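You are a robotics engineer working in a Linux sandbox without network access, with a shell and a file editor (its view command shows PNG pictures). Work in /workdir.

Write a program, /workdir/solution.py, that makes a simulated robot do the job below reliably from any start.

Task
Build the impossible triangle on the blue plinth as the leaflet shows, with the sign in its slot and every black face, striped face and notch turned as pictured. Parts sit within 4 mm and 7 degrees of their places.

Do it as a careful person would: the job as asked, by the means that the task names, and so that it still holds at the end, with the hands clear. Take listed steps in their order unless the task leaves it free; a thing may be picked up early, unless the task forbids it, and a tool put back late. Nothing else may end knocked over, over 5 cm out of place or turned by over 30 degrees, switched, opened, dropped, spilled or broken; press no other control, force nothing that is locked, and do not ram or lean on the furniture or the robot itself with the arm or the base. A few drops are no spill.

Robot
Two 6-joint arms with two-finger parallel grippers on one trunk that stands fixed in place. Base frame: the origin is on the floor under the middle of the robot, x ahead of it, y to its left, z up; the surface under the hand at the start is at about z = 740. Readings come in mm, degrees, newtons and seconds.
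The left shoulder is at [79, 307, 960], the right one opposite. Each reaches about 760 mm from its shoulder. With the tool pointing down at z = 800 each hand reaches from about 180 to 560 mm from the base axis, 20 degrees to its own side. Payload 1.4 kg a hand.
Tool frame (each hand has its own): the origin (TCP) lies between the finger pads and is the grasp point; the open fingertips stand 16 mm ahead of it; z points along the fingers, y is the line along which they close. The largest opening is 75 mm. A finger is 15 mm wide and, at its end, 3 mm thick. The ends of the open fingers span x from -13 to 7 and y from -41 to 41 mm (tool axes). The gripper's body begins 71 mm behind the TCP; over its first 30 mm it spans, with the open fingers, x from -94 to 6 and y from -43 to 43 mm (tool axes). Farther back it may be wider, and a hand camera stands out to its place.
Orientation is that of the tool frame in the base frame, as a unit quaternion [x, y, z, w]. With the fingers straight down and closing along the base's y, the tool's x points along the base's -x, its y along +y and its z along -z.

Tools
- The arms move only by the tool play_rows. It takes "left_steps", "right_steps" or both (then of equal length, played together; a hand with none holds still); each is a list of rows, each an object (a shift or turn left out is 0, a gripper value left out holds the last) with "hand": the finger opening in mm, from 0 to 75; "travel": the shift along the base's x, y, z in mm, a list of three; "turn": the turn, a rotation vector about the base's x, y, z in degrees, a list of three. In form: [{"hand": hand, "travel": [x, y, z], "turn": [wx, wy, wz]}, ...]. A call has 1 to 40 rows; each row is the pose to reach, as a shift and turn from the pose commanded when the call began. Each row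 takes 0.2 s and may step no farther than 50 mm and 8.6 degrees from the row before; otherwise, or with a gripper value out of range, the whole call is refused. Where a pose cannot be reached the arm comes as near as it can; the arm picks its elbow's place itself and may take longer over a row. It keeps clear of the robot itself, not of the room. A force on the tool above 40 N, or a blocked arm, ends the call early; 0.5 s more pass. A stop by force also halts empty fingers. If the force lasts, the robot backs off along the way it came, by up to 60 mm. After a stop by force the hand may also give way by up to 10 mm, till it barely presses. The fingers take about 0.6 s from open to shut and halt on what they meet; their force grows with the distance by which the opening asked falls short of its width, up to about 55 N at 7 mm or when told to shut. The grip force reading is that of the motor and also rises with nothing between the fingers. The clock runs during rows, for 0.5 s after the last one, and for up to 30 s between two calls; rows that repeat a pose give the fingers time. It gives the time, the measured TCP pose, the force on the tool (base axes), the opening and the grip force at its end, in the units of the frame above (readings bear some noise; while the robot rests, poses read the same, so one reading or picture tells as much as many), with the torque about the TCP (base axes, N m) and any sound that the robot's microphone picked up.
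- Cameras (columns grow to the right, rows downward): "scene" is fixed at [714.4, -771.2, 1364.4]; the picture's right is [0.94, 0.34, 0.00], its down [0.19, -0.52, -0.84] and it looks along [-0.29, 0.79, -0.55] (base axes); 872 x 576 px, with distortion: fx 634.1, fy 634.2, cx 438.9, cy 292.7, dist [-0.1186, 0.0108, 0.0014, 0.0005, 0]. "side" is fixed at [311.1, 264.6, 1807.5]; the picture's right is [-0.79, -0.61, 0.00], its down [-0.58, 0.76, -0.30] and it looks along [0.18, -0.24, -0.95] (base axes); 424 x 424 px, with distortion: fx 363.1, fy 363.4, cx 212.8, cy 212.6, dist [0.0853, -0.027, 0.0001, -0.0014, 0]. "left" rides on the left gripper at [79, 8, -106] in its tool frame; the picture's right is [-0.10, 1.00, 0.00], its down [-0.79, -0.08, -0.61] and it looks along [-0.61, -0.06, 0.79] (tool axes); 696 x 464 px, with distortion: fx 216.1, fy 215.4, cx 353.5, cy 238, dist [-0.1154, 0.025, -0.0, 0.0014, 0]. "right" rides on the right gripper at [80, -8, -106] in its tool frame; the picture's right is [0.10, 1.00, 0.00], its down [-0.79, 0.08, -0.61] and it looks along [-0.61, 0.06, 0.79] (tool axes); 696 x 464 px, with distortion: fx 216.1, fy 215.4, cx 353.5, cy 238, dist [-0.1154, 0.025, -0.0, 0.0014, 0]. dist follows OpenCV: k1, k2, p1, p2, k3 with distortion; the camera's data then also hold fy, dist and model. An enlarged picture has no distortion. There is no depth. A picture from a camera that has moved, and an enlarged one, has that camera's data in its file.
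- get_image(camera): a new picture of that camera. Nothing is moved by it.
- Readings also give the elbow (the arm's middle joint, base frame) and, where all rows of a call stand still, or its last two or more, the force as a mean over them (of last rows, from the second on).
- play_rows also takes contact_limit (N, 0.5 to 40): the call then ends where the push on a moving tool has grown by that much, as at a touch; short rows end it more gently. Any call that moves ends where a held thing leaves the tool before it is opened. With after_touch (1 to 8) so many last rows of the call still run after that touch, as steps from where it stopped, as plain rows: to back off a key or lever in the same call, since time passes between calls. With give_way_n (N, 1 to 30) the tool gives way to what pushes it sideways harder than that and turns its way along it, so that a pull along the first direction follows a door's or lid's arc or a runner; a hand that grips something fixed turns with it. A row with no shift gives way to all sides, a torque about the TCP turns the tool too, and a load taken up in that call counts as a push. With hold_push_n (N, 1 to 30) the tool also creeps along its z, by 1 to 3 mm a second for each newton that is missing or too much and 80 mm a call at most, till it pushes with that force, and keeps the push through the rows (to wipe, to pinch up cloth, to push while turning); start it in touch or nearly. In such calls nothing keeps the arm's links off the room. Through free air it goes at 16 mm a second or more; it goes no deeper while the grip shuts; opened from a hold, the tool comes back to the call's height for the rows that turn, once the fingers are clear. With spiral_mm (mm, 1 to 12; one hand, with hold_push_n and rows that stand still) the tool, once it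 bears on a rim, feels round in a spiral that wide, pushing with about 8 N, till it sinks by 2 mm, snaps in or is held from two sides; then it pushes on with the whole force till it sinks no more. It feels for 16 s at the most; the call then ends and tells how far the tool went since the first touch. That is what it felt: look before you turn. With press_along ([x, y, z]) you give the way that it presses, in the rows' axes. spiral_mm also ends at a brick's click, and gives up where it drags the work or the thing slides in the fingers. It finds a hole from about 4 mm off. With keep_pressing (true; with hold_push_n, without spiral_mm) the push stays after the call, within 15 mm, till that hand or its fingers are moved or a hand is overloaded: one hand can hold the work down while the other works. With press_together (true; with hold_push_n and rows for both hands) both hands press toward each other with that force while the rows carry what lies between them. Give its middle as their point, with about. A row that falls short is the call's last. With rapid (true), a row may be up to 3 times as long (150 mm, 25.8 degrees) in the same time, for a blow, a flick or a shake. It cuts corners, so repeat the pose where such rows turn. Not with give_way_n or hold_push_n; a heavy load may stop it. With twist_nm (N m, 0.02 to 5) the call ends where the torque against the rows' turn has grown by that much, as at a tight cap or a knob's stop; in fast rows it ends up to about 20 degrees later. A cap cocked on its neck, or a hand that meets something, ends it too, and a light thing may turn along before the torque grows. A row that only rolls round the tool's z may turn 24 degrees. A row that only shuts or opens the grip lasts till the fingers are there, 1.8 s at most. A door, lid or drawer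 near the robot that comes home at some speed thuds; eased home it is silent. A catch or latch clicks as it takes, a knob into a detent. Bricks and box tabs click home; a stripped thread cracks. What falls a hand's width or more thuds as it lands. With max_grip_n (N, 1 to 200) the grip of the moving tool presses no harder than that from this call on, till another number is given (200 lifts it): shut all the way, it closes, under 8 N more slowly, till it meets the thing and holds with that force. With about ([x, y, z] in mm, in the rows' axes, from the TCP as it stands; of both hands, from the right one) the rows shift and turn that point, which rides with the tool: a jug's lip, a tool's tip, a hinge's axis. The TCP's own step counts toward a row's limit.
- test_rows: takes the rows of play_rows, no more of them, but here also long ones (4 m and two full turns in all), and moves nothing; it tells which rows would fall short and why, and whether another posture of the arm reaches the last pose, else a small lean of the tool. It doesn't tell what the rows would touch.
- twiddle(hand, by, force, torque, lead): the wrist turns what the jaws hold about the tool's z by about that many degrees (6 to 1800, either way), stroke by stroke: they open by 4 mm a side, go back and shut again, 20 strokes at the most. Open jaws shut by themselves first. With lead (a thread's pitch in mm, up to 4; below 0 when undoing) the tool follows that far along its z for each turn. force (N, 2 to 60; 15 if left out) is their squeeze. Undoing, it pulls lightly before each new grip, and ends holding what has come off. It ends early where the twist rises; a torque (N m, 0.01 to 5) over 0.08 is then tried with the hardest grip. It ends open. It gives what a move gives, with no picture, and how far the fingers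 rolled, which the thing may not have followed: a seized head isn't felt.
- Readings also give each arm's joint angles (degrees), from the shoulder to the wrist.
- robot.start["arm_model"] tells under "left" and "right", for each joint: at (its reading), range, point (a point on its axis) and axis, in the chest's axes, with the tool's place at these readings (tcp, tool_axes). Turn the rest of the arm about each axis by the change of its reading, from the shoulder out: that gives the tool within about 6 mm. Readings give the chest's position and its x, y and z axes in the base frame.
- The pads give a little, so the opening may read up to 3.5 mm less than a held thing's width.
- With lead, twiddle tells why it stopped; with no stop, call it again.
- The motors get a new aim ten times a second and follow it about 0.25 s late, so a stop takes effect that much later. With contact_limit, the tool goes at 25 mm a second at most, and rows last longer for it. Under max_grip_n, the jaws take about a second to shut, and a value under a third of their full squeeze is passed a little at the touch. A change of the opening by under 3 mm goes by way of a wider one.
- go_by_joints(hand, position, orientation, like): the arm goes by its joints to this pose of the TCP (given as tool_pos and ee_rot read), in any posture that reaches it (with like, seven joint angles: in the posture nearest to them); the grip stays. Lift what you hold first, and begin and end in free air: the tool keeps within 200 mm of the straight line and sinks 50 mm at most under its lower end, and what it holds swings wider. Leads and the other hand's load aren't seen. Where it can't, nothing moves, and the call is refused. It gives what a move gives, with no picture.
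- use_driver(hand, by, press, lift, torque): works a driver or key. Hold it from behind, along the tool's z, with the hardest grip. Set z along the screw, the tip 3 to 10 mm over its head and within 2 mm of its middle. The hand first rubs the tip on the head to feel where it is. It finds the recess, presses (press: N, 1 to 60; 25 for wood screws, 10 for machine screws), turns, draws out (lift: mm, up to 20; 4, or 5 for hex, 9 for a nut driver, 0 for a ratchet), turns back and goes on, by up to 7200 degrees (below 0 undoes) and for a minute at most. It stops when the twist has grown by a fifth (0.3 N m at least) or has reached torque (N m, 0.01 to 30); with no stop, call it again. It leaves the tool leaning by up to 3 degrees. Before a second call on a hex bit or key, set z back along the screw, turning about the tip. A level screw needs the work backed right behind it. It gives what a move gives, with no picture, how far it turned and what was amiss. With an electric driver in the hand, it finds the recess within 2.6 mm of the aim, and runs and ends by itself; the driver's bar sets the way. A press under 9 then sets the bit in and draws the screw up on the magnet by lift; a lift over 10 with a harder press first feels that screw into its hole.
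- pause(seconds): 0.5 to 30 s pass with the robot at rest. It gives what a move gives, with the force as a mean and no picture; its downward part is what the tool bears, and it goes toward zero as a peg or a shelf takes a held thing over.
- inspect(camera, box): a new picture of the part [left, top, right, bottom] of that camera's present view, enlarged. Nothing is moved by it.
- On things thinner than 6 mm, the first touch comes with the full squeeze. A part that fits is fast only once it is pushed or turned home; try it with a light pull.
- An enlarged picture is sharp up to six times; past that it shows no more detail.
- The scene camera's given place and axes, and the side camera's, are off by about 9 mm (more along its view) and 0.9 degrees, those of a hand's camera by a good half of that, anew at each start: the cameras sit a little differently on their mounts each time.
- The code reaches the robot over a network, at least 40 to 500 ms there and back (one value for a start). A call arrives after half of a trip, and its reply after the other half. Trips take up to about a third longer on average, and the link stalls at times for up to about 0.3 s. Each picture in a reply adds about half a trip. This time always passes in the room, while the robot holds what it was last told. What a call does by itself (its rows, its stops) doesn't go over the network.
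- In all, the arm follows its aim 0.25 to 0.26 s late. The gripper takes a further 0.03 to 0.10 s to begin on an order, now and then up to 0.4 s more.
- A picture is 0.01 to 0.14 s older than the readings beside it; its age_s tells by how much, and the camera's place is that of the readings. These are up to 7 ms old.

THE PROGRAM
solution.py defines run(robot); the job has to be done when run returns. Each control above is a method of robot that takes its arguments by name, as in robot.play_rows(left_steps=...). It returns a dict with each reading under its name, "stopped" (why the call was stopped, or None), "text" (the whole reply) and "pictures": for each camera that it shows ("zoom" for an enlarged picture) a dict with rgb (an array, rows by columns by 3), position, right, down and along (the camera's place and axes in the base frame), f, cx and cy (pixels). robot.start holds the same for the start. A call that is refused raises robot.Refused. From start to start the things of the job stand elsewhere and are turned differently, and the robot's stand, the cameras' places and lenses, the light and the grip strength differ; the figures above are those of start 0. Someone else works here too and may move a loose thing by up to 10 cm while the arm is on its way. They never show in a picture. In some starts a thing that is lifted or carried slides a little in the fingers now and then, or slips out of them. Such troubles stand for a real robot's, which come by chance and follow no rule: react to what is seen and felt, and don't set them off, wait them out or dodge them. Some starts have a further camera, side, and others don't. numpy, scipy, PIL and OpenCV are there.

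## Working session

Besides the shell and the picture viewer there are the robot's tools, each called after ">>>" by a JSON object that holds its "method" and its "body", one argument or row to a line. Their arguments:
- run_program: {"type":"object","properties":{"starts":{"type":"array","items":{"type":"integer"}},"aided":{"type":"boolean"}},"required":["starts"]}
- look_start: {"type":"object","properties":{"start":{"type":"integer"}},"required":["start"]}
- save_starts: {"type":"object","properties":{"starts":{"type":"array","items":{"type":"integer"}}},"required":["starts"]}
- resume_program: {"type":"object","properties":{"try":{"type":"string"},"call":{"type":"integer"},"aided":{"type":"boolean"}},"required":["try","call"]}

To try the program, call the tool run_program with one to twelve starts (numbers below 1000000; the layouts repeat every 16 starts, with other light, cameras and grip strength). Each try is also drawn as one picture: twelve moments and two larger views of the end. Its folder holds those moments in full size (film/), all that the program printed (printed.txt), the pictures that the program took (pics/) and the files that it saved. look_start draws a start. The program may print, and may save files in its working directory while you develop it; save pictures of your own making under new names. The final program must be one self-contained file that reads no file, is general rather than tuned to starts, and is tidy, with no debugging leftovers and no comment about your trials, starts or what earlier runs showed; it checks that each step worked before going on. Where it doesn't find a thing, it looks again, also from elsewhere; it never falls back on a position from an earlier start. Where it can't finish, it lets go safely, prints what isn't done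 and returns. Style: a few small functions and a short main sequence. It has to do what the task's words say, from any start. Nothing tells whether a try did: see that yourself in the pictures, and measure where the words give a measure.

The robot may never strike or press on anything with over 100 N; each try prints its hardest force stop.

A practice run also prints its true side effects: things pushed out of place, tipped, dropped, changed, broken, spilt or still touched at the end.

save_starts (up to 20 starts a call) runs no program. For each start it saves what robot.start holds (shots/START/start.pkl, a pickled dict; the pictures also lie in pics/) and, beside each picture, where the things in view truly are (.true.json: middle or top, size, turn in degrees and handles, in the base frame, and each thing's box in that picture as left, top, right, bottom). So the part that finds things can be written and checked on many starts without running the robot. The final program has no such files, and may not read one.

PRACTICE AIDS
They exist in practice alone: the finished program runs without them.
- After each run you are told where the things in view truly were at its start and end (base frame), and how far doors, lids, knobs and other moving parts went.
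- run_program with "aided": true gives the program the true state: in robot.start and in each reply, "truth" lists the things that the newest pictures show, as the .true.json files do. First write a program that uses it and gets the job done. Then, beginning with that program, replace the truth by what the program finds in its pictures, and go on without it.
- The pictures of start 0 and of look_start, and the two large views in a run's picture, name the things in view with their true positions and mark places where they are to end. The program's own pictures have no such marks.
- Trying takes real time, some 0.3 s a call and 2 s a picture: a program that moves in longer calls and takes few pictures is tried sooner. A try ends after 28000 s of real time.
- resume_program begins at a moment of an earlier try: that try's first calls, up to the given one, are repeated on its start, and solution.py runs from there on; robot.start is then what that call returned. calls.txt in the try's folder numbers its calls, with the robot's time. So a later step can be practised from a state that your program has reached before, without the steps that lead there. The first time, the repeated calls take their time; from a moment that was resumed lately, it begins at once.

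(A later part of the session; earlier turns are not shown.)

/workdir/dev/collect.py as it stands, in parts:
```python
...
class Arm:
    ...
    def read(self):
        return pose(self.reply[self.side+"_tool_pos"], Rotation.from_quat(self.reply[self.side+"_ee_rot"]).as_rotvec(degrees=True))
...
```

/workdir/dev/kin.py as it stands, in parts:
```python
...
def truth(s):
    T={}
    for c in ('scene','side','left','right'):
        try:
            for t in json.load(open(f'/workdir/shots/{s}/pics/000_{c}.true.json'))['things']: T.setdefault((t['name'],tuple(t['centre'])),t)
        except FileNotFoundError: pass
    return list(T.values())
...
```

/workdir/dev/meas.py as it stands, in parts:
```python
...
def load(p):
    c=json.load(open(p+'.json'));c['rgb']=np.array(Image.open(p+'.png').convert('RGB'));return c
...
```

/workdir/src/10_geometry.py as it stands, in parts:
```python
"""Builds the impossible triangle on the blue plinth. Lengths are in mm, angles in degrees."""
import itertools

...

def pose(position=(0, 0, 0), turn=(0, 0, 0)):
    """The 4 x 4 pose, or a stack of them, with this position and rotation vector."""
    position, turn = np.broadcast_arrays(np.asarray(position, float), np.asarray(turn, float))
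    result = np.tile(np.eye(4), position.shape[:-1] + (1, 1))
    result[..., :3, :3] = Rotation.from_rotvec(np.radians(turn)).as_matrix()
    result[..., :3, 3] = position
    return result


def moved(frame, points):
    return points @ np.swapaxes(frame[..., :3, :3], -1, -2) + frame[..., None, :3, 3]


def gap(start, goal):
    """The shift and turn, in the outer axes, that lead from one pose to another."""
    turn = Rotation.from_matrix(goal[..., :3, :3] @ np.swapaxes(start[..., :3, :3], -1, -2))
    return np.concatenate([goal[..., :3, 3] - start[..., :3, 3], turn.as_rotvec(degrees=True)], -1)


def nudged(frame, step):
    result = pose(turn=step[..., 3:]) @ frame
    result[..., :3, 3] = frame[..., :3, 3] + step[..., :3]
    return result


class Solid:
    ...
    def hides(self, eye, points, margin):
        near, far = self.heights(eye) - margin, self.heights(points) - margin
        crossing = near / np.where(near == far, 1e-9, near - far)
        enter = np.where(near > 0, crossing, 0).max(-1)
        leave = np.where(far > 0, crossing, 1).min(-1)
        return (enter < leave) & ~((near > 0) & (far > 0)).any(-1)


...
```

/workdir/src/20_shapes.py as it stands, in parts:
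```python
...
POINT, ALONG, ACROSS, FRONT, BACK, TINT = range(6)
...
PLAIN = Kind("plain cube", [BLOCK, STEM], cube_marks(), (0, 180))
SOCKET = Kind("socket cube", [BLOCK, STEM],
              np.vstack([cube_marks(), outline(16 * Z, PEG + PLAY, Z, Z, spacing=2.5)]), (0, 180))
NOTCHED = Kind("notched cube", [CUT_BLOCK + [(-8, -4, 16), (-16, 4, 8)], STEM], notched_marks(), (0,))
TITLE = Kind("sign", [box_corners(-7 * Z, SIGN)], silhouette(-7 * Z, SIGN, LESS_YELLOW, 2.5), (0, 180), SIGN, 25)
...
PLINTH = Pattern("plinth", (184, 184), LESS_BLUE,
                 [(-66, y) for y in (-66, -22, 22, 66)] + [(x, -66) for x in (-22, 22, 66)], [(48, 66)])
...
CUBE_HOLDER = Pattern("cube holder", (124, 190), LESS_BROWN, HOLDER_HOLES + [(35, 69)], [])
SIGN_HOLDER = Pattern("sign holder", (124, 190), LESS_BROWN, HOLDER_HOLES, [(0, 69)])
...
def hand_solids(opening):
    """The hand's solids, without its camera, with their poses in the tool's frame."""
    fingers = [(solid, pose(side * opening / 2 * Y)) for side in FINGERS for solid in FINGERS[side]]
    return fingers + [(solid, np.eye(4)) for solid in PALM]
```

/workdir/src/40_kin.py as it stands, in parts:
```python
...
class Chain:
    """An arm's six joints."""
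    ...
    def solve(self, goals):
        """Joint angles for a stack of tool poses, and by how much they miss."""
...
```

>>> {"method": "run_program", "body": {
  "starts": [1,2,8,9,11,15],
  "aided": true
}}

```text
start 1: the program ran to its end; ended at 60 s after 29 calls; force stops 0; side effects: none; picture: runs/009_start1/film.png
truly, at the start (base frame, mm): plinth middle [507.0, 53.0, 752.0], turned -161.0 degrees; plain cube middle [488.0, 218.0, 779.0], turned -89.0 degrees; socket cube middle [449.0, -190.0, 779.0], turned -1.0 degrees; plain cube middle [487.0, 288.0, 779.0], turned 1.0 degrees; plain cube middle [379.0, -188.0, 779.0], turned -91.0 degrees; plain cube middle [558.0, 219.0, 779.0], turned 1.0 degrees; plain cube middle [377.0, -258.0, 779.0], turned -91.0 degrees; plain cube middle [625.0, 220.0, 779.0], turned -89.0 degrees; socket cube middle [557.0, 289.0, 779.0], turned -89.0 degrees; notched cube middle [447.0, -260.0, 779.0], turned -91.0 degrees; title sign middle [515.0, -226.0, 768.0], turned -91.0 degrees; sign holder middle [446.0, -225.0, 752.0], turned -91.0 degrees; cube holder middle [556.0, 254.0, 752.0], turned -89.0 degrees
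truly, at the end (base frame, mm): plinth middle [507.0, 53.0, 752.0], turned -161.0 degrees; plain cube middle [488.0, 218.0, 779.0], turned -89.0 degrees; socket cube middle [449.0, -190.0, 779.0], turned -1.0 degrees; plain cube middle [487.0, 288.0, 779.0], turned 1.0 degrees; plain cube middle [379.0, -188.0, 779.0], turned -91.0 degrees; plain cube middle [558.0, 219.0, 779.0], turned 1.0 degrees; plain cube middle [377.0, -258.0, 779.0], turned -91.0 degrees; plain cube middle [625.0, 220.0, 779.0], turned -89.0 degrees; socket cube middle [557.0, 289.0, 779.0], turned -89.0 degrees; notched cube middle [447.0, -260.0, 779.0], turned -91.0 degrees; title sign middle [515.0, -226.0, 768.0], turned -91.0 degrees; sign holder middle [446.0, -225.0, 752.0], turned -91.0 degrees; cube holder middle [556.0, 254.0, 752.0], turned -89.0 degrees

start 2: the program ran to its end; ended at 45 s after 28 calls; force stops 0; side effects: none; picture: runs/009_start2/film.png
truly, at the start (base frame, mm): plinth middle [551.0, -6.0, 752.0], turned -135.0 degrees; plain cube middle [385.0, 185.0, 779.0], turned -55.0 degrees; socket cube middle [546.0, -268.0, 779.0], turned -26.0 degrees; plain cube middle [345.0, 242.0, 779.0], turned 35.0 degrees; plain cube middle [483.0, -237.0, 779.0], turned -116.0 degrees; plain cube middle [442.0, 225.0, 779.0], turned 35.0 degrees; plain cube middle [453.0, -300.0, 779.0], turned -116.0 degrees; plain cube middle [497.0, 264.0, 779.0], turned -55.0 degrees; socket cube middle [402.0, 282.0, 779.0], turned -55.0 degrees; notched cube middle [516.0, -331.0, 779.0], turned -116.0 degrees; title sign middle [591.0, -328.0, 768.0], turned -116.0 degrees; cube holder middle [421.0, 253.0, 752.0], turned -55.0 degrees; sign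 holder middle [529.0, -298.0, 752.0], turned -116.0 degrees
truly, at the end (base frame, mm): plinth middle [551.0, -6.0, 752.0], turned -135.0 degrees; plain cube middle [385.0, 185.0, 779.0], turned -55.0 degrees; socket cube middle [546.0, -268.0, 779.0], turned -26.0 degrees; plain cube middle [345.0, 242.0, 779.0], turned 35.0 degrees; plain cube middle [483.0, -237.0, 779.0], turned -116.0 degrees; plain cube middle [442.0, 225.0, 779.0], turned 35.0 degrees; plain cube middle [453.0, -300.0, 779.0], turned -116.0 degrees; plain cube middle [497.0, 264.0, 779.0], turned -55.0 degrees; socket cube middle [402.0, 282.0, 779.0], turned -55.0 degrees; notched cube middle [516.0, -331.0, 779.0], turned -116.0 degrees; title sign middle [591.0, -328.0, 768.0], turned -116.0 degrees; cube holder middle [421.0, 253.0, 752.0], turned -55.0 degrees; sign holder middle [529.0, -298.0, 752.0], turned -116.0 degrees

start 8: the program ran to its end; ended at 60 s after 30 calls; force stops 0; side effects: none; picture: runs/009_start8/film.png
truly, at the start (base frame, mm): plinth middle [497.0, 21.0, 752.0], turned -135.0 degrees; plain cube middle [483.0, 292.0, 779.0], turned -77.0 degrees; socket cube middle [491.0, -246.0, 779.0], turned -33.0 degrees; plain cube middle [468.0, 360.0, 779.0], turned 13.0 degrees; plain cube middle [432.0, -208.0, 779.0], turned -123.0 degrees; plain cube middle [552.0, 308.0, 779.0], turned 13.0 degrees; plain cube middle [394.0, -267.0, 779.0], turned -123.0 degrees; plain cube middle [617.0, 323.0, 779.0], turned -77.0 degrees; socket cube middle [536.0, 376.0, 779.0], turned -77.0 degrees; notched cube middle [453.0, -305.0, 779.0], turned -123.0 degrees; title sign middle [528.0, -312.0, 768.0], turned -123.0 degrees;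 cube holder middle [542.0, 341.0, 752.0], turned -77.0 degrees; sign holder middle [470.0, -275.0, 752.0], turned -123.0 degrees
truly, at the end (base frame, mm): plinth middle [497.0, 21.0, 752.0], turned -135.0 degrees; plain cube middle [483.0, 292.0, 779.0], turned -77.0 degrees; socket cube middle [491.0, -246.0, 779.0], turned -33.0 degrees; plain cube middle [468.0, 360.0, 779.0], turned 13.0 degrees; plain cube middle [432.0, -208.0, 779.0], turned -123.0 degrees; plain cube middle [552.0, 308.0, 779.0], turned 13.0 degrees; plain cube middle [394.0, -267.0, 779.0], turned -123.0 degrees; plain cube middle [617.0, 323.0, 779.0], turned -77.0 degrees; socket cube middle [536.0, 376.0, 779.0], turned -77.0 degrees; notched cube middle [453.0, -305.0, 779.0], turned -123.0 degrees; title sign middle [528.0, -312.0, 768.0], turned -123.0 degrees; sign holder middle [470.0, -275.0, 752.0], turned -123.0 degrees; cube holder middle [542.0, 341.0, 752.0], turned -77.0 degrees

start 9: the program ran to its end; ended at 51 s after 28 calls; force stops 0; side effects: none; picture: runs/009_start9/film.png
truly, at the start (base frame, mm): plinth middle [533.0, 17.0, 752.0], turned -131.0 degrees; plain cube middle [499.0, 304.0, 779.0], turned -53.0 degrees; socket cube middle [477.0, -248.0, 779.0], turned 32.0 degrees; plain cube middle [457.0, 360.0, 779.0], turned 37.0 degrees; plain cube middle [417.0, -285.0, 779.0], turned -58.0 degrees; plain cube middle [555.0, 346.0, 779.0], turned 37.0 degrees; plain cube middle [454.0, -344.0, 779.0], turned -58.0 degrees; plain cube middle [608.0, 386.0, 779.0], turned -53.0 degrees; socket cube middle [513.0, 402.0, 779.0], turned -53.0 degrees; notched cube middle [513.0, -307.0, 779.0], turned -58.0 degrees;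 title sign middle [552.0, -242.0, 768.0], turned -58.0 degrees; sign holder middle [493.0, -279.0, 752.0], turned -58.0 degrees; cube holder middle [532.0, 373.0, 752.0], turned -53.0 degrees
truly, at the end (base frame, mm): plinth middle [533.0, 17.0, 752.0], turned -131.0 degrees; plain cube middle [499.0, 304.0, 779.0], turned -53.0 degrees; socket cube middle [477.0, -248.0, 779.0], turned 32.0 degrees; plain cube middle [457.0, 360.0, 779.0], turned 37.0 degrees; plain cube middle [417.0, -285.0, 779.0], turned -58.0 degrees; plain cube middle [555.0, 346.0, 779.0], turned 37.0 degrees; plain cube middle [454.0, -344.0, 779.0], turned -58.0 degrees; plain cube middle [608.0, 386.0, 779.0], turned -53.0 degrees; socket cube middle [513.0, 402.0, 779.0], turned -53.0 degrees; notched cube middle [513.0, -307.0, 779.0], turned -58.0 degrees; title sign middle [552.0, -242.0, 768.0], turned -58.0 degrees; sign holder middle [493.0, -279.0, 752.0], turned -58.0 degrees; cube holder middle [532.0, 373.0, 752.0], turned -53.0 degrees

start 11: the program ran to its end; ended at 48 s after 27 calls; force stops 0; side effects: none; picture: runs/009_start11/film.png
truly, at the start (base frame, mm): plinth middle [549.0, 48.0, 752.0], turned -129.0 degrees; plain cube middle [348.0, 348.0, 779.0], turned -119.0 degrees; socket cube middle [371.0, -229.0, 779.0], turned 37.0 degrees; plain cube middle [382.0, 409.0, 779.0], turned -29.0 degrees; plain cube middle [315.0, -271.0, 779.0], turned -53.0 degrees; plain cube middle [410.0, 314.0, 779.0], turned -29.0 degrees; plain cube middle [357.0, -327.0, 779.0], turned -53.0 degrees; plain cube middle [468.0, 282.0, 779.0], turned -119.0 degrees; socket cube middle [444.0, 375.0, 779.0], turned -119.0 degrees; notched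 cube middle [413.0, -285.0, 779.0], turned -53.0 degrees; title sign middle [445.0, -216.0, 768.0], turned -53.0 degrees; sign holder middle [390.0, -258.0, 752.0], turned -53.0 degrees; cube holder middle [425.0, 346.0, 752.0], turned -119.0 degrees
truly, at the end (base frame, mm): plinth middle [549.0, 48.0, 752.0], turned -129.0 degrees; plain cube middle [348.0, 348.0, 779.0], turned -119.0 degrees; socket cube middle [371.0, -229.0, 779.0], turned 37.0 degrees; plain cube middle [382.0, 409.0, 779.0], turned -29.0 degrees; plain cube middle [315.0, -271.0, 779.0], turned -53.0 degrees; plain cube middle [410.0, 314.0, 779.0], turned -29.0 degrees; plain cube middle [357.0, -327.0, 779.0], turned -53.0 degrees; plain cube middle [468.0, 282.0, 779.0], turned -119.0 degrees; socket cube middle [444.0, 375.0, 779.0], turned -119.0 degrees; notched cube middle [413.0, -285.0, 779.0], turned -53.0 degrees; title sign middle [445.0, -216.0, 768.0], turned -53.0 degrees; cube holder middle [425.0, 346.0, 752.0], turned -119.0 degrees; sign holder middle [390.0, -258.0, 752.0], turned -53.0 degrees

start 15: the program ran to its end; ended at 63 s after 30 calls; force stops 0; side effects: none; picture: runs/009_start15/film.png
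truly, at the start (base frame, mm): plinth middle [509.0, 21.0, 752.0], turned -135.0 degrees; plain cube middle [456.0, 351.0, 779.0], turned -121.0 degrees; socket cube middle [479.0, -201.0, 779.0], turned 21.0 degrees; plain cube middle [492.0, 411.0, 779.0], turned -31.0 degrees; plain cube middle [413.0, -226.0, 779.0], turned -69.0 degrees; plain cube middle [516.0, 315.0, 779.0], turned -31.0 degrees; plain cube middle [438.0, -291.0, 779.0], turned -69.0 degrees; plain cube middle [573.0, 280.0, 779.0], turned -121.0 degrees; socket cube middle [552.0, 375.0, 779.0], turned -121.0 degrees; notched cube middle [503.0, -267.0, 779.0], turned -69.0 degrees; title sign middle [554.0, -210.0, 768.0], turned -69.0 degrees; cube holder middle [532.0, 346.0, 752.0], turned -121.0 degrees; sign holder middle [489.0, -235.0, 752.0], turned -69.0 degrees
truly, at the end (base frame, mm): plinth middle [509.0, 21.0, 752.0], turned -135.0 degrees; plain cube middle [456.0, 351.0, 779.0], turned -121.0 degrees; socket cube middle [479.0, -201.0, 779.0], turned 21.0 degrees; plain cube middle [492.0, 411.0, 779.0], turned -31.0 degrees; plain cube middle [413.0, -226.0, 779.0], turned -69.0 degrees; plain cube middle [516.0, 315.0, 779.0], turned -31.0 degrees; plain cube middle [438.0, -291.0, 779.0], turned -69.0 degrees; plain cube middle [573.0, 280.0, 779.0], turned -121.0 degrees; socket cube middle [552.0, 375.0, 779.0], turned -121.0 degrees; notched cube middle [503.0, -267.0, 779.0], turned -69.0 degrees; title sign middle [554.0, -210.0, 768.0], turned -69.0 degrees; cube holder middle [532.0, 346.0, 752.0], turned -121.0 degrees; sign holder middle [489.0, -235.0, 752.0], turned -69.0 degrees
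```

```bash
cd /workdir; ls -l --time-style=full-iso runs/009_start*/{solution.py,data.pkl} | cut -c25-
```

```text
 4365555 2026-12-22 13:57:21.686460974 +0000 runs/009_start1/data.pkl
   13177 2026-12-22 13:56:27.136435747 +0000 runs/009_start1/solution.py
 3889818 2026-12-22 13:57:27.757462096 +0000 runs/009_start11/data.pkl
   13177 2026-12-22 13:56:45.865371983 +0000 runs/009_start11/solution.py
 4275435 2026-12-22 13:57:18.952675289 +0000 runs/009_start15/data.pkl
   13177 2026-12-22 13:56:25.672391970 +0000 runs/009_start15/solution.py
 4041484 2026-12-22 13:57:25.659305116 +0000 runs/009_start2/data.pkl
   13177 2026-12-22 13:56:44.509451383 +0000 runs/009_start2/solution.py
 4310256 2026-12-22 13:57:15.974040441 +0000 runs/009_start8/data.pkl
   13177 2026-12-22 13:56:24.102306427 +0000 runs/009_start8/solution.py
 3861353 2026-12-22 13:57:10.768780905 +0000 runs/009_start9/data.pkl
   13177 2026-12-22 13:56:24.024462231 +0000 runs/009_start9/solution.py
```

```bash
cd /workdir && cat > src/30_vision.py <<'E'
# ---------------------------------------------------------------- fitting shapes to pictures

Fit = collections.namedtuple("Fit", "pose found shown")
Fit.share = property(lambda fit: fit.found / max(fit.shown, 1))
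Fit.score = property(lambda fit: 2 * fit.found - fit.shown)
RANDOM = np.random.default_rng(0)


class View:
    """A picture with its camera."""

    def __init__(self, picture, shift=0):
        self.rgb = cv2.GaussianBlur(np.asarray(picture["rgb"], np.float32), (0, 0), .6)
        self.size = np.array(self.rgb.shape[1::-1])
        self.eye = np.array(picture["position"]) + shift
        self.axes = np.array([picture["right"], picture["down"], picture["along"]])
        self.focal = np.array([picture["f"], picture.get("fy", picture["f"])])
        self.centre = np.array([picture["cx"], picture["cy"]])
        self.dist = np.array(picture.get("dist", np.zeros(5)), float)

    def pixels(self, points):
        local = (points - self.eye) @ self.axes.T
        flat = np.clip(local[..., :2] / np.maximum(local[..., 2:], 1), -9, 9)
        square = (flat ** 2).sum(-1, keepdims=True)
        return flat * (1 + self.dist[0] * square + self.dist[1] * square ** 2) * self.focal + self.centre

    def on_level(self, pixels, height):
        """Where the rays through these pixels meet a level plane."""
        flat = cv2.undistortPoints((pixels - self.centre) / self.focal, np.eye(3), self.dist)[:, 0]
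        rays = np.column_stack([flat, np.ones(len(flat))]) @ self.axes
        return self.eye + rays * ((height - self.eye[2]) / np.minimum(rays[:, 2:], -1e-3))

    def contains(self, pixels):
        return ((pixels > 3) & (pixels < self.size - 4)).all(-1)

    def colours(self, pixels):
        table = pixels.reshape(len(pixels), -1, 2).astype(np.float32)
        found = cv2.remap(self.rgb, table, None, cv2.INTER_CUBIC, borderMode=cv2.BORDER_REPLICATE)
        return found.reshape(pixels.shape[:-1] + (3,))


def placed(marks, frame):
    result = marks.copy()
    result[:, :TINT] = marks[:, :TINT] @ frame[:3, :3].T
    result[:, POINT] += frame[:3, 3]
    return result


def hidden(eye, points, solids, margin):
    result = np.zeros(len(points), bool)
    for solid, frame in solids:
        local = moved(inv(frame), np.vstack([eye, points]))
        result |= solid.hides(local[0], local[1:], margin)
    return result


def in_sight(view, marks, own, frame, others):
    """The marks that the camera sees of a thing at this pose, past its own and other solids."""
    eye = moved(inv(frame), view.eye[None])[0]
    rays = eye - marks[:, POINT]
    rays /= norm(rays, axis=1, keepdims=True)
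    marks = marks[((rays * marks[:, FRONT]).sum(1) > .1) & ((rays * marks[:, BACK]).sum(1) < .03)]
    points = moved(frame, marks[:, POINT])
    return marks[view.contains(view.pixels(points)) & ~hidden(eye, marks[:, POINT], own, -.2)
                 & ~hidden(view.eye, points, others, .7)]


def edge_axes(view, marks):
    """Each placed mark's pixel, its ways along and across the edge there, and its room in pixels."""
    pixels = view.pixels(marks[:, POINT])
    along = view.pixels(marks[:, POINT] + marks[:, ALONG]) - pixels
    along /= norm(along, axis=1, keepdims=True) + 1e-9
    across = along[:, ::-1] * (1, -1)
    room = ((view.pixels(marks[:, POINT] + marks[:, ACROSS] / 100) - pixels) * across).sum(1) * 100
    return pixels, along, across * np.sign(room)[:, None], np.abs(room)


def edge_offsets(view, marks, radius):
    """How far across each placed mark its edge lies in the picture, how clear it is, and which way."""
    pixels, along, across, room = edge_axes(view, marks)
    steps = np.arange(-radius - 1.5, radius + 1.6, .5)
    lines = pixels[:, None] + steps[:, None] * across[:, None]
    colours = np.mean([view.colours(lines + k * along[:, None]) for k in (-1.5, 0, 1.5)], 0)
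    level = (colours * marks[:, None, TINT]).sum(-1)
    rise = level[:, 4:] - level[:, :-4]
    before, peak, after = rise[:, :-2], rise[:, 1:-1], rise[:, 2:]
    clarity = np.clip(peak / (colours[:, 3:-3].mean(-1) + 25) * 8 - .4, 0, 1) * (peak >= before) * (peak > after)
    clarity *= (peak > .3 * peak.max(1, keepdims=True)) * (room > 2 * radius)[:, None]
    best = np.arange(len(marks)), (clarity * (1.5 - np.abs(steps[3:-3]) / radius)).argmax(1)
    fine = (after - before)[best] / np.maximum((2 * peak - before - after)[best], 1e-6) / 4
    return steps[3:-3][best[1]] + np.clip(fine, -.25, .25), clarity[best], across


def rough_fit(view, marks, frames, pivot, spread, reach):
    """Breeds poses from the given ones, till the colours differ most across the marks."""
    marks = marks[norm(marks[:, ACROSS], axis=1) > 10]
    marks = marks[RANDOM.permutation(len(marks))[:130]]
    for scale in .68 ** np.arange(7):
        frames = frames[RANDOM.integers(len(frames), size=max(len(frames), 260))]
        steps = RANDOM.normal(size=(len(frames), 6)) * spread * scale
        frames = pose(pivot + steps[:, :3], steps[:, 3:]) @ pose(-pivot) @ frames
        way = marks[:, ACROSS] / 50 * reach * scale * RANDOM.uniform(.5, 1.5, (len(marks), 1))
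        inner, outer = (view.colours(view.pixels(moved(frames, marks[:, POINT] + k * way))) for k in (-1, 1))
        rise = ((outer - inner) * marks[:, TINT]).sum(-1) / ((outer + inner).mean(-1) + 50)
        frames = frames[np.argsort(-np.clip(rise * 6, -.3, 1).sum(1))[:16]]
    return frames[0]


def fine_fit(view, marks, own, frame, others, spread, radii=(10, 6, 3, 2, 2), expected=None):
    """Lays the marks on their edges; spread tells how far from the expected pose the thing may be."""
    expected = frame if expected is None else expected
    for index, radius in enumerate(radii):
        if index in (0, len(radii) - 2):
            shown = in_sight(view, marks, own, frame, others)
        if len(shown) < 8:
            return Fit(expected, 0, len(shown))
        offsets, clarity, across = edge_offsets(view, placed(shown, frame), radius)
        trials = view.pixels(moved(nudged(frame, np.eye(7, 6, -1) * .01), shown[:, POINT]))
        rates = ((trials[1:] - trials[0]) * across).sum(-1).T * 100
        left = offsets
        for scale in radius * np.array([.7, .5, .3, .2]):
            weight = clarity / (1 + (left / scale) ** 2) ** 2 / (radius / 2) ** 2
            step = np.linalg.solve(rates.T * weight @ rates + np.diag(spread ** -2.),
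                                   rates.T @ (weight * offsets) + gap(frame, expected) / spread ** 2)
            left = offsets - rates @ step
        frame = nudged(frame, step)
    usable = edge_axes(view, placed(shown, frame))[3] > 2 * radii[-1]
    return Fit(frame, int(((clarity > .2) & (np.abs(left) < 1.2)).sum()), int(usable.sum()))


E
sed -i 's/^import itertools/import collections\nimport itertools/' src/10_geometry.py
cat > dev/draw.py <<'E'
def draw(view,items,txt=''):
    im=np.clip(255*(view.rgb/255)**.75,0,255).astype('u1').copy()
    for marks in items:
        if len(marks)==0: continue
        o,c,a=edge_offsets(view,marks,2);px=view.pixels(marks[:,POINT])
        for p,ok in zip(px,(c>.2)&(np.abs(o)<1.2)): cv2.circle(im,(int(p[0]*16),int(p[1]*16)),18,(0,255,0) if ok else (255,0,0),-1,cv2.LINE_AA,4)
    cv2.putText(im,txt,(4,im.shape[0]-8),0,.6,(255,255,0),2)
    return im
def sheet(ims,path,cols=3,sc=.85):
    ims=[cv2.resize(i,(int(696*sc),int(464*sc)),interpolation=cv2.INTER_AREA) for i in ims]
    ims+=[0*ims[0]]*(-len(ims)%cols)
    cv2.imwrite(path,np.vstack([np.hstack(ims[i:i+cols]) for i in range(0,len(ims),cols)])[...,::-1])
E
cat > dev/t1.py <<'E'
import sys,time,pickle,glob;sys.path.insert(0,'dev')
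from kin import truth,start
exec(''.join(open(f).read() for f in sorted(glob.glob('src/[1-4]0*.py'))+['dev/draw.py']))
np.set_printoptions(precision=1,suppress=True,linewidth=200,floatmode='fixed',sign=' ')
KN={'plain cube':PLAIN,'socket cube':SOCKET,'notched cube':NOTCHED,'title sign':TITLE};PT={p.name:p for p in(PLINTH,CUBE_HOLDER,SIGN_HOLDER)}
ims=[];res=[]
for s in (1,2,8,9,11,15):
    T=truth(s);B={t['name']:pose(np.add(t['centre'],12*Z),t['yaw']*Z) for t in T if t['name'] not in KN}
    parts=[(KN[t['name']],pose(t['centre'][:2]+[750+KN[t['name']].foot],t['yaw']*Z)) for t in T if t['name'] in KN]
    for d in pickle.load(open(f'runs/009_start{s}/data.pkl','rb')):
        c=d['pic'];c['rgb']=cv2.imdecode(c['rgb'],1);v=View(c);r=d['reply'];sd=d['side']
        tool=pose(r[sd+'_tool_pos'],Rotation.from_quat(r[sd+'_ee_rot']).as_rotvec(degrees=True))
        F=B[d['board']];p=PT[d['board']];loc=[(k,inv(F)@P) for k,P in parts];loc=[(k,L) for k,L in loc if norm(L[:2,3])<90]
        marks=np.vstack([p.marks]+[placed(k.marks,L) for k,L in loc]);own=[(p.solids[0],np.eye(4))]+[(q,L) for k,L in loc for q in k.solids]
        oth=[(q,tool@L) for q,L in hand_solids(r[sd+'_gripper_width'])]
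        t0=time.time()
        f0=rough_fit(v,in_sight(v,marks,own,F,oth),F[None],v.eye,np.array([5,5,5,2.5,2.5,2.5]),12)
        t1=time.time()
        f=fine_fit(v,marks,own,f0,oth,np.array([20,20,20,6,6,6.]))
        bias=gap(tool,F@inv(f.pose)@tool)
        print(s,sd[0],d['board'][:6],f.found,f.shown,'%.2f'%f.share,bias,'rough err %.1f %.1f'%(norm(gap(f0,f.pose)[:3]),norm(gap(f0,f.pose)[3:])),'%.2f %.2f'%(t1-t0,time.time()-t1))
        ims.append((f.share,draw(v,[placed(in_sight(v,marks,own,f.pose,oth),f.pose)],f'{s} {sd} {f.share:.2f}')))
        res.append((s,sd,np.array(r[sd+'_joint angles'])[Chain.USED],tool,bias,f.share))
pickle.dump(res,open('dev/bias.pkl','wb'))
ims.sort(key=lambda x:x[0]);sheet([i for _,i in ims[:4]+ims[20::40]],'view/a.png')
E
python3 dev/t1.py > /tmp/o.txt; head -26 /tmp/o.txt; awk '{print}' /tmp/o.txt | grep -o 'rough err.*' | awk '{printf "%s ", $3}'
```

```text
1 l cube h 501 562 0.89 [ 3.8  0.0  4.8  1.7 -4.1 -2.7] rough err 2.4 1.1 0.06 0.03
1 l cube h 554 605 0.92 [-6.6  0.6  1.8  1.3 -2.9 -3.5] rough err 2.1 1.4 0.06 0.03
1 l cube h 544 629 0.86 [ 3.4 -8.5  1.8  0.9 -4.9 -3.0] rough err 1.3 1.7 0.06 0.03
1 l cube h 430 578 0.74 [ 3.0 -1.3  1.1  1.3 -4.0 -3.3] rough err 1.4 1.4 0.06 0.03
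1 l plinth 240 275 0.87 [ 1.6 -3.0  3.7  0.3 -3.7 -3.3] rough err 1.9 0.6 0.05 0.01
1 l plinth 240 279 0.86 [  3.2 -11.2   3.1   0.7  -4.6  -3.4] rough err 2.8 1.7 0.05 0.01
1 l plinth 247 279 0.89 [  4.3 -10.2   2.9   0.3  -4.7  -3.2] rough err 0.7 0.2 0.05 0.01
1 r sign h 494 568 0.87 [-1.2  5.8 -1.7 -1.7 -1.6 -1.5] rough err 0.7 0.3 0.06 0.03
1 r sign h 463 544 0.85 [-5.1 -3.5 -2.6 -1.9 -1.5 -1.2] rough err 1.0 0.3 0.06 0.03
1 r sign h 400 485 0.82 [ 7.1  0.3 -2.0 -2.3 -2.0 -0.5] rough err 1.5 1.0 0.06 0.03
1 r sign h 405 521 0.78 [-0.9  4.0 -3.3 -2.4 -1.8 -1.0] rough err 2.1 1.8 0.05 0.02
1 r plinth 246 280 0.88 [-2.2  7.1 -4.0 -0.9 -2.4 -1.4] rough err 2.5 1.9 0.05 0.01
2 l cube h 602 652 0.92 [ 2.4 -0.2 -1.7  0.1 -1.7  1.7] rough err 1.5 1.9 0.06 0.03
2 l cube h 560 652 0.86 [ 0.0 -1.6 -3.0  0.4 -1.0  1.9] rough err 3.2 2.5 0.06 0.03
2 l cube h 380 482 0.79 [ 0.9 -2.1 -4.1  1.0 -1.5  1.4] rough err 1.6 0.2 0.06 0.03
2 l plinth 244 276 0.88 [ 2.0 -0.8 -3.8  0.1 -1.7  1.6] rough err 3.2 0.8 0.05 0.01
2 l plinth 253 284 0.89 [-1.2 -3.6 -2.4  0.2 -0.7  1.7] rough err 1.6 0.6 0.05 0.01
2 l plinth 237 267 0.89 [-0.3 -1.5 -3.0  0.1 -0.7  2.0] rough err 1.5 1.1 0.05 0.01
2 r sign h 502 567 0.89 [ 3.6  0.0 -7.9  0.9  1.6  0.5] rough err 0.6 1.3 0.06 0.03
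2 r sign h 451 537 0.84 [ 0.2  0.6 -7.5  1.6  1.4 -0.2] rough err 0.4 0.7 0.06 0.03
2 r sign h 484 549 0.88 [ 1.3  0.2 -7.2  0.8  1.3  0.1] rough err 2.2 0.4 0.05 0.02
2 r plinth 246 279 0.88 [  2.4  -4.4 -10.3  -0.7   1.6   0.0] rough err 1.0 0.4 0.05 0.01
2 r plinth 138 138 1.00 [  5.3  -5.8 -13.4  -1.0   1.6   0.2] rough err 3.3 2.2 0.05 0.01
8 l cube h 498 663 0.75 [-0.9 14.1 -5.2 -0.6  5.8  1.6] rough err 2.8 3.0 0.05 0.03
8 l cube h 561 651 0.86 [-13.3  -2.6  -0.8  -2.3   5.7   1.5] rough err 0.8 0.3 0.06 0.03
8 l cube h 507 639 0.79 [11.0  1.4 -2.1 -0.5  5.1  1.7] rough err 1.8 1.1 0.06 0.03
2.4 2.1 1.3 1.4 1.9 2.8 0.7 0.7 1.0 1.5 2.1 2.5 1.5 3.2 1.6 3.2 1.6 1.5 0.6 0.4 2.2 1.0 3.3 2.8 0.8 1.8 2.2 3.3 1.6 1.9 0.9 0.3 3.1 1.9 1.2 0.9 2.7 4.6 1.8 3.0 1.8 1.0 1.5 3.4 1.5 2.7 0.6 0.7 0.8 1.5 1.6 0.5 1.6 1.1 0.7 2.9 1.8 1.9 0.2 1.3 4.8 0.9 1.0 1.2 0.9 0.8 0.5 2.0 1.3 
```

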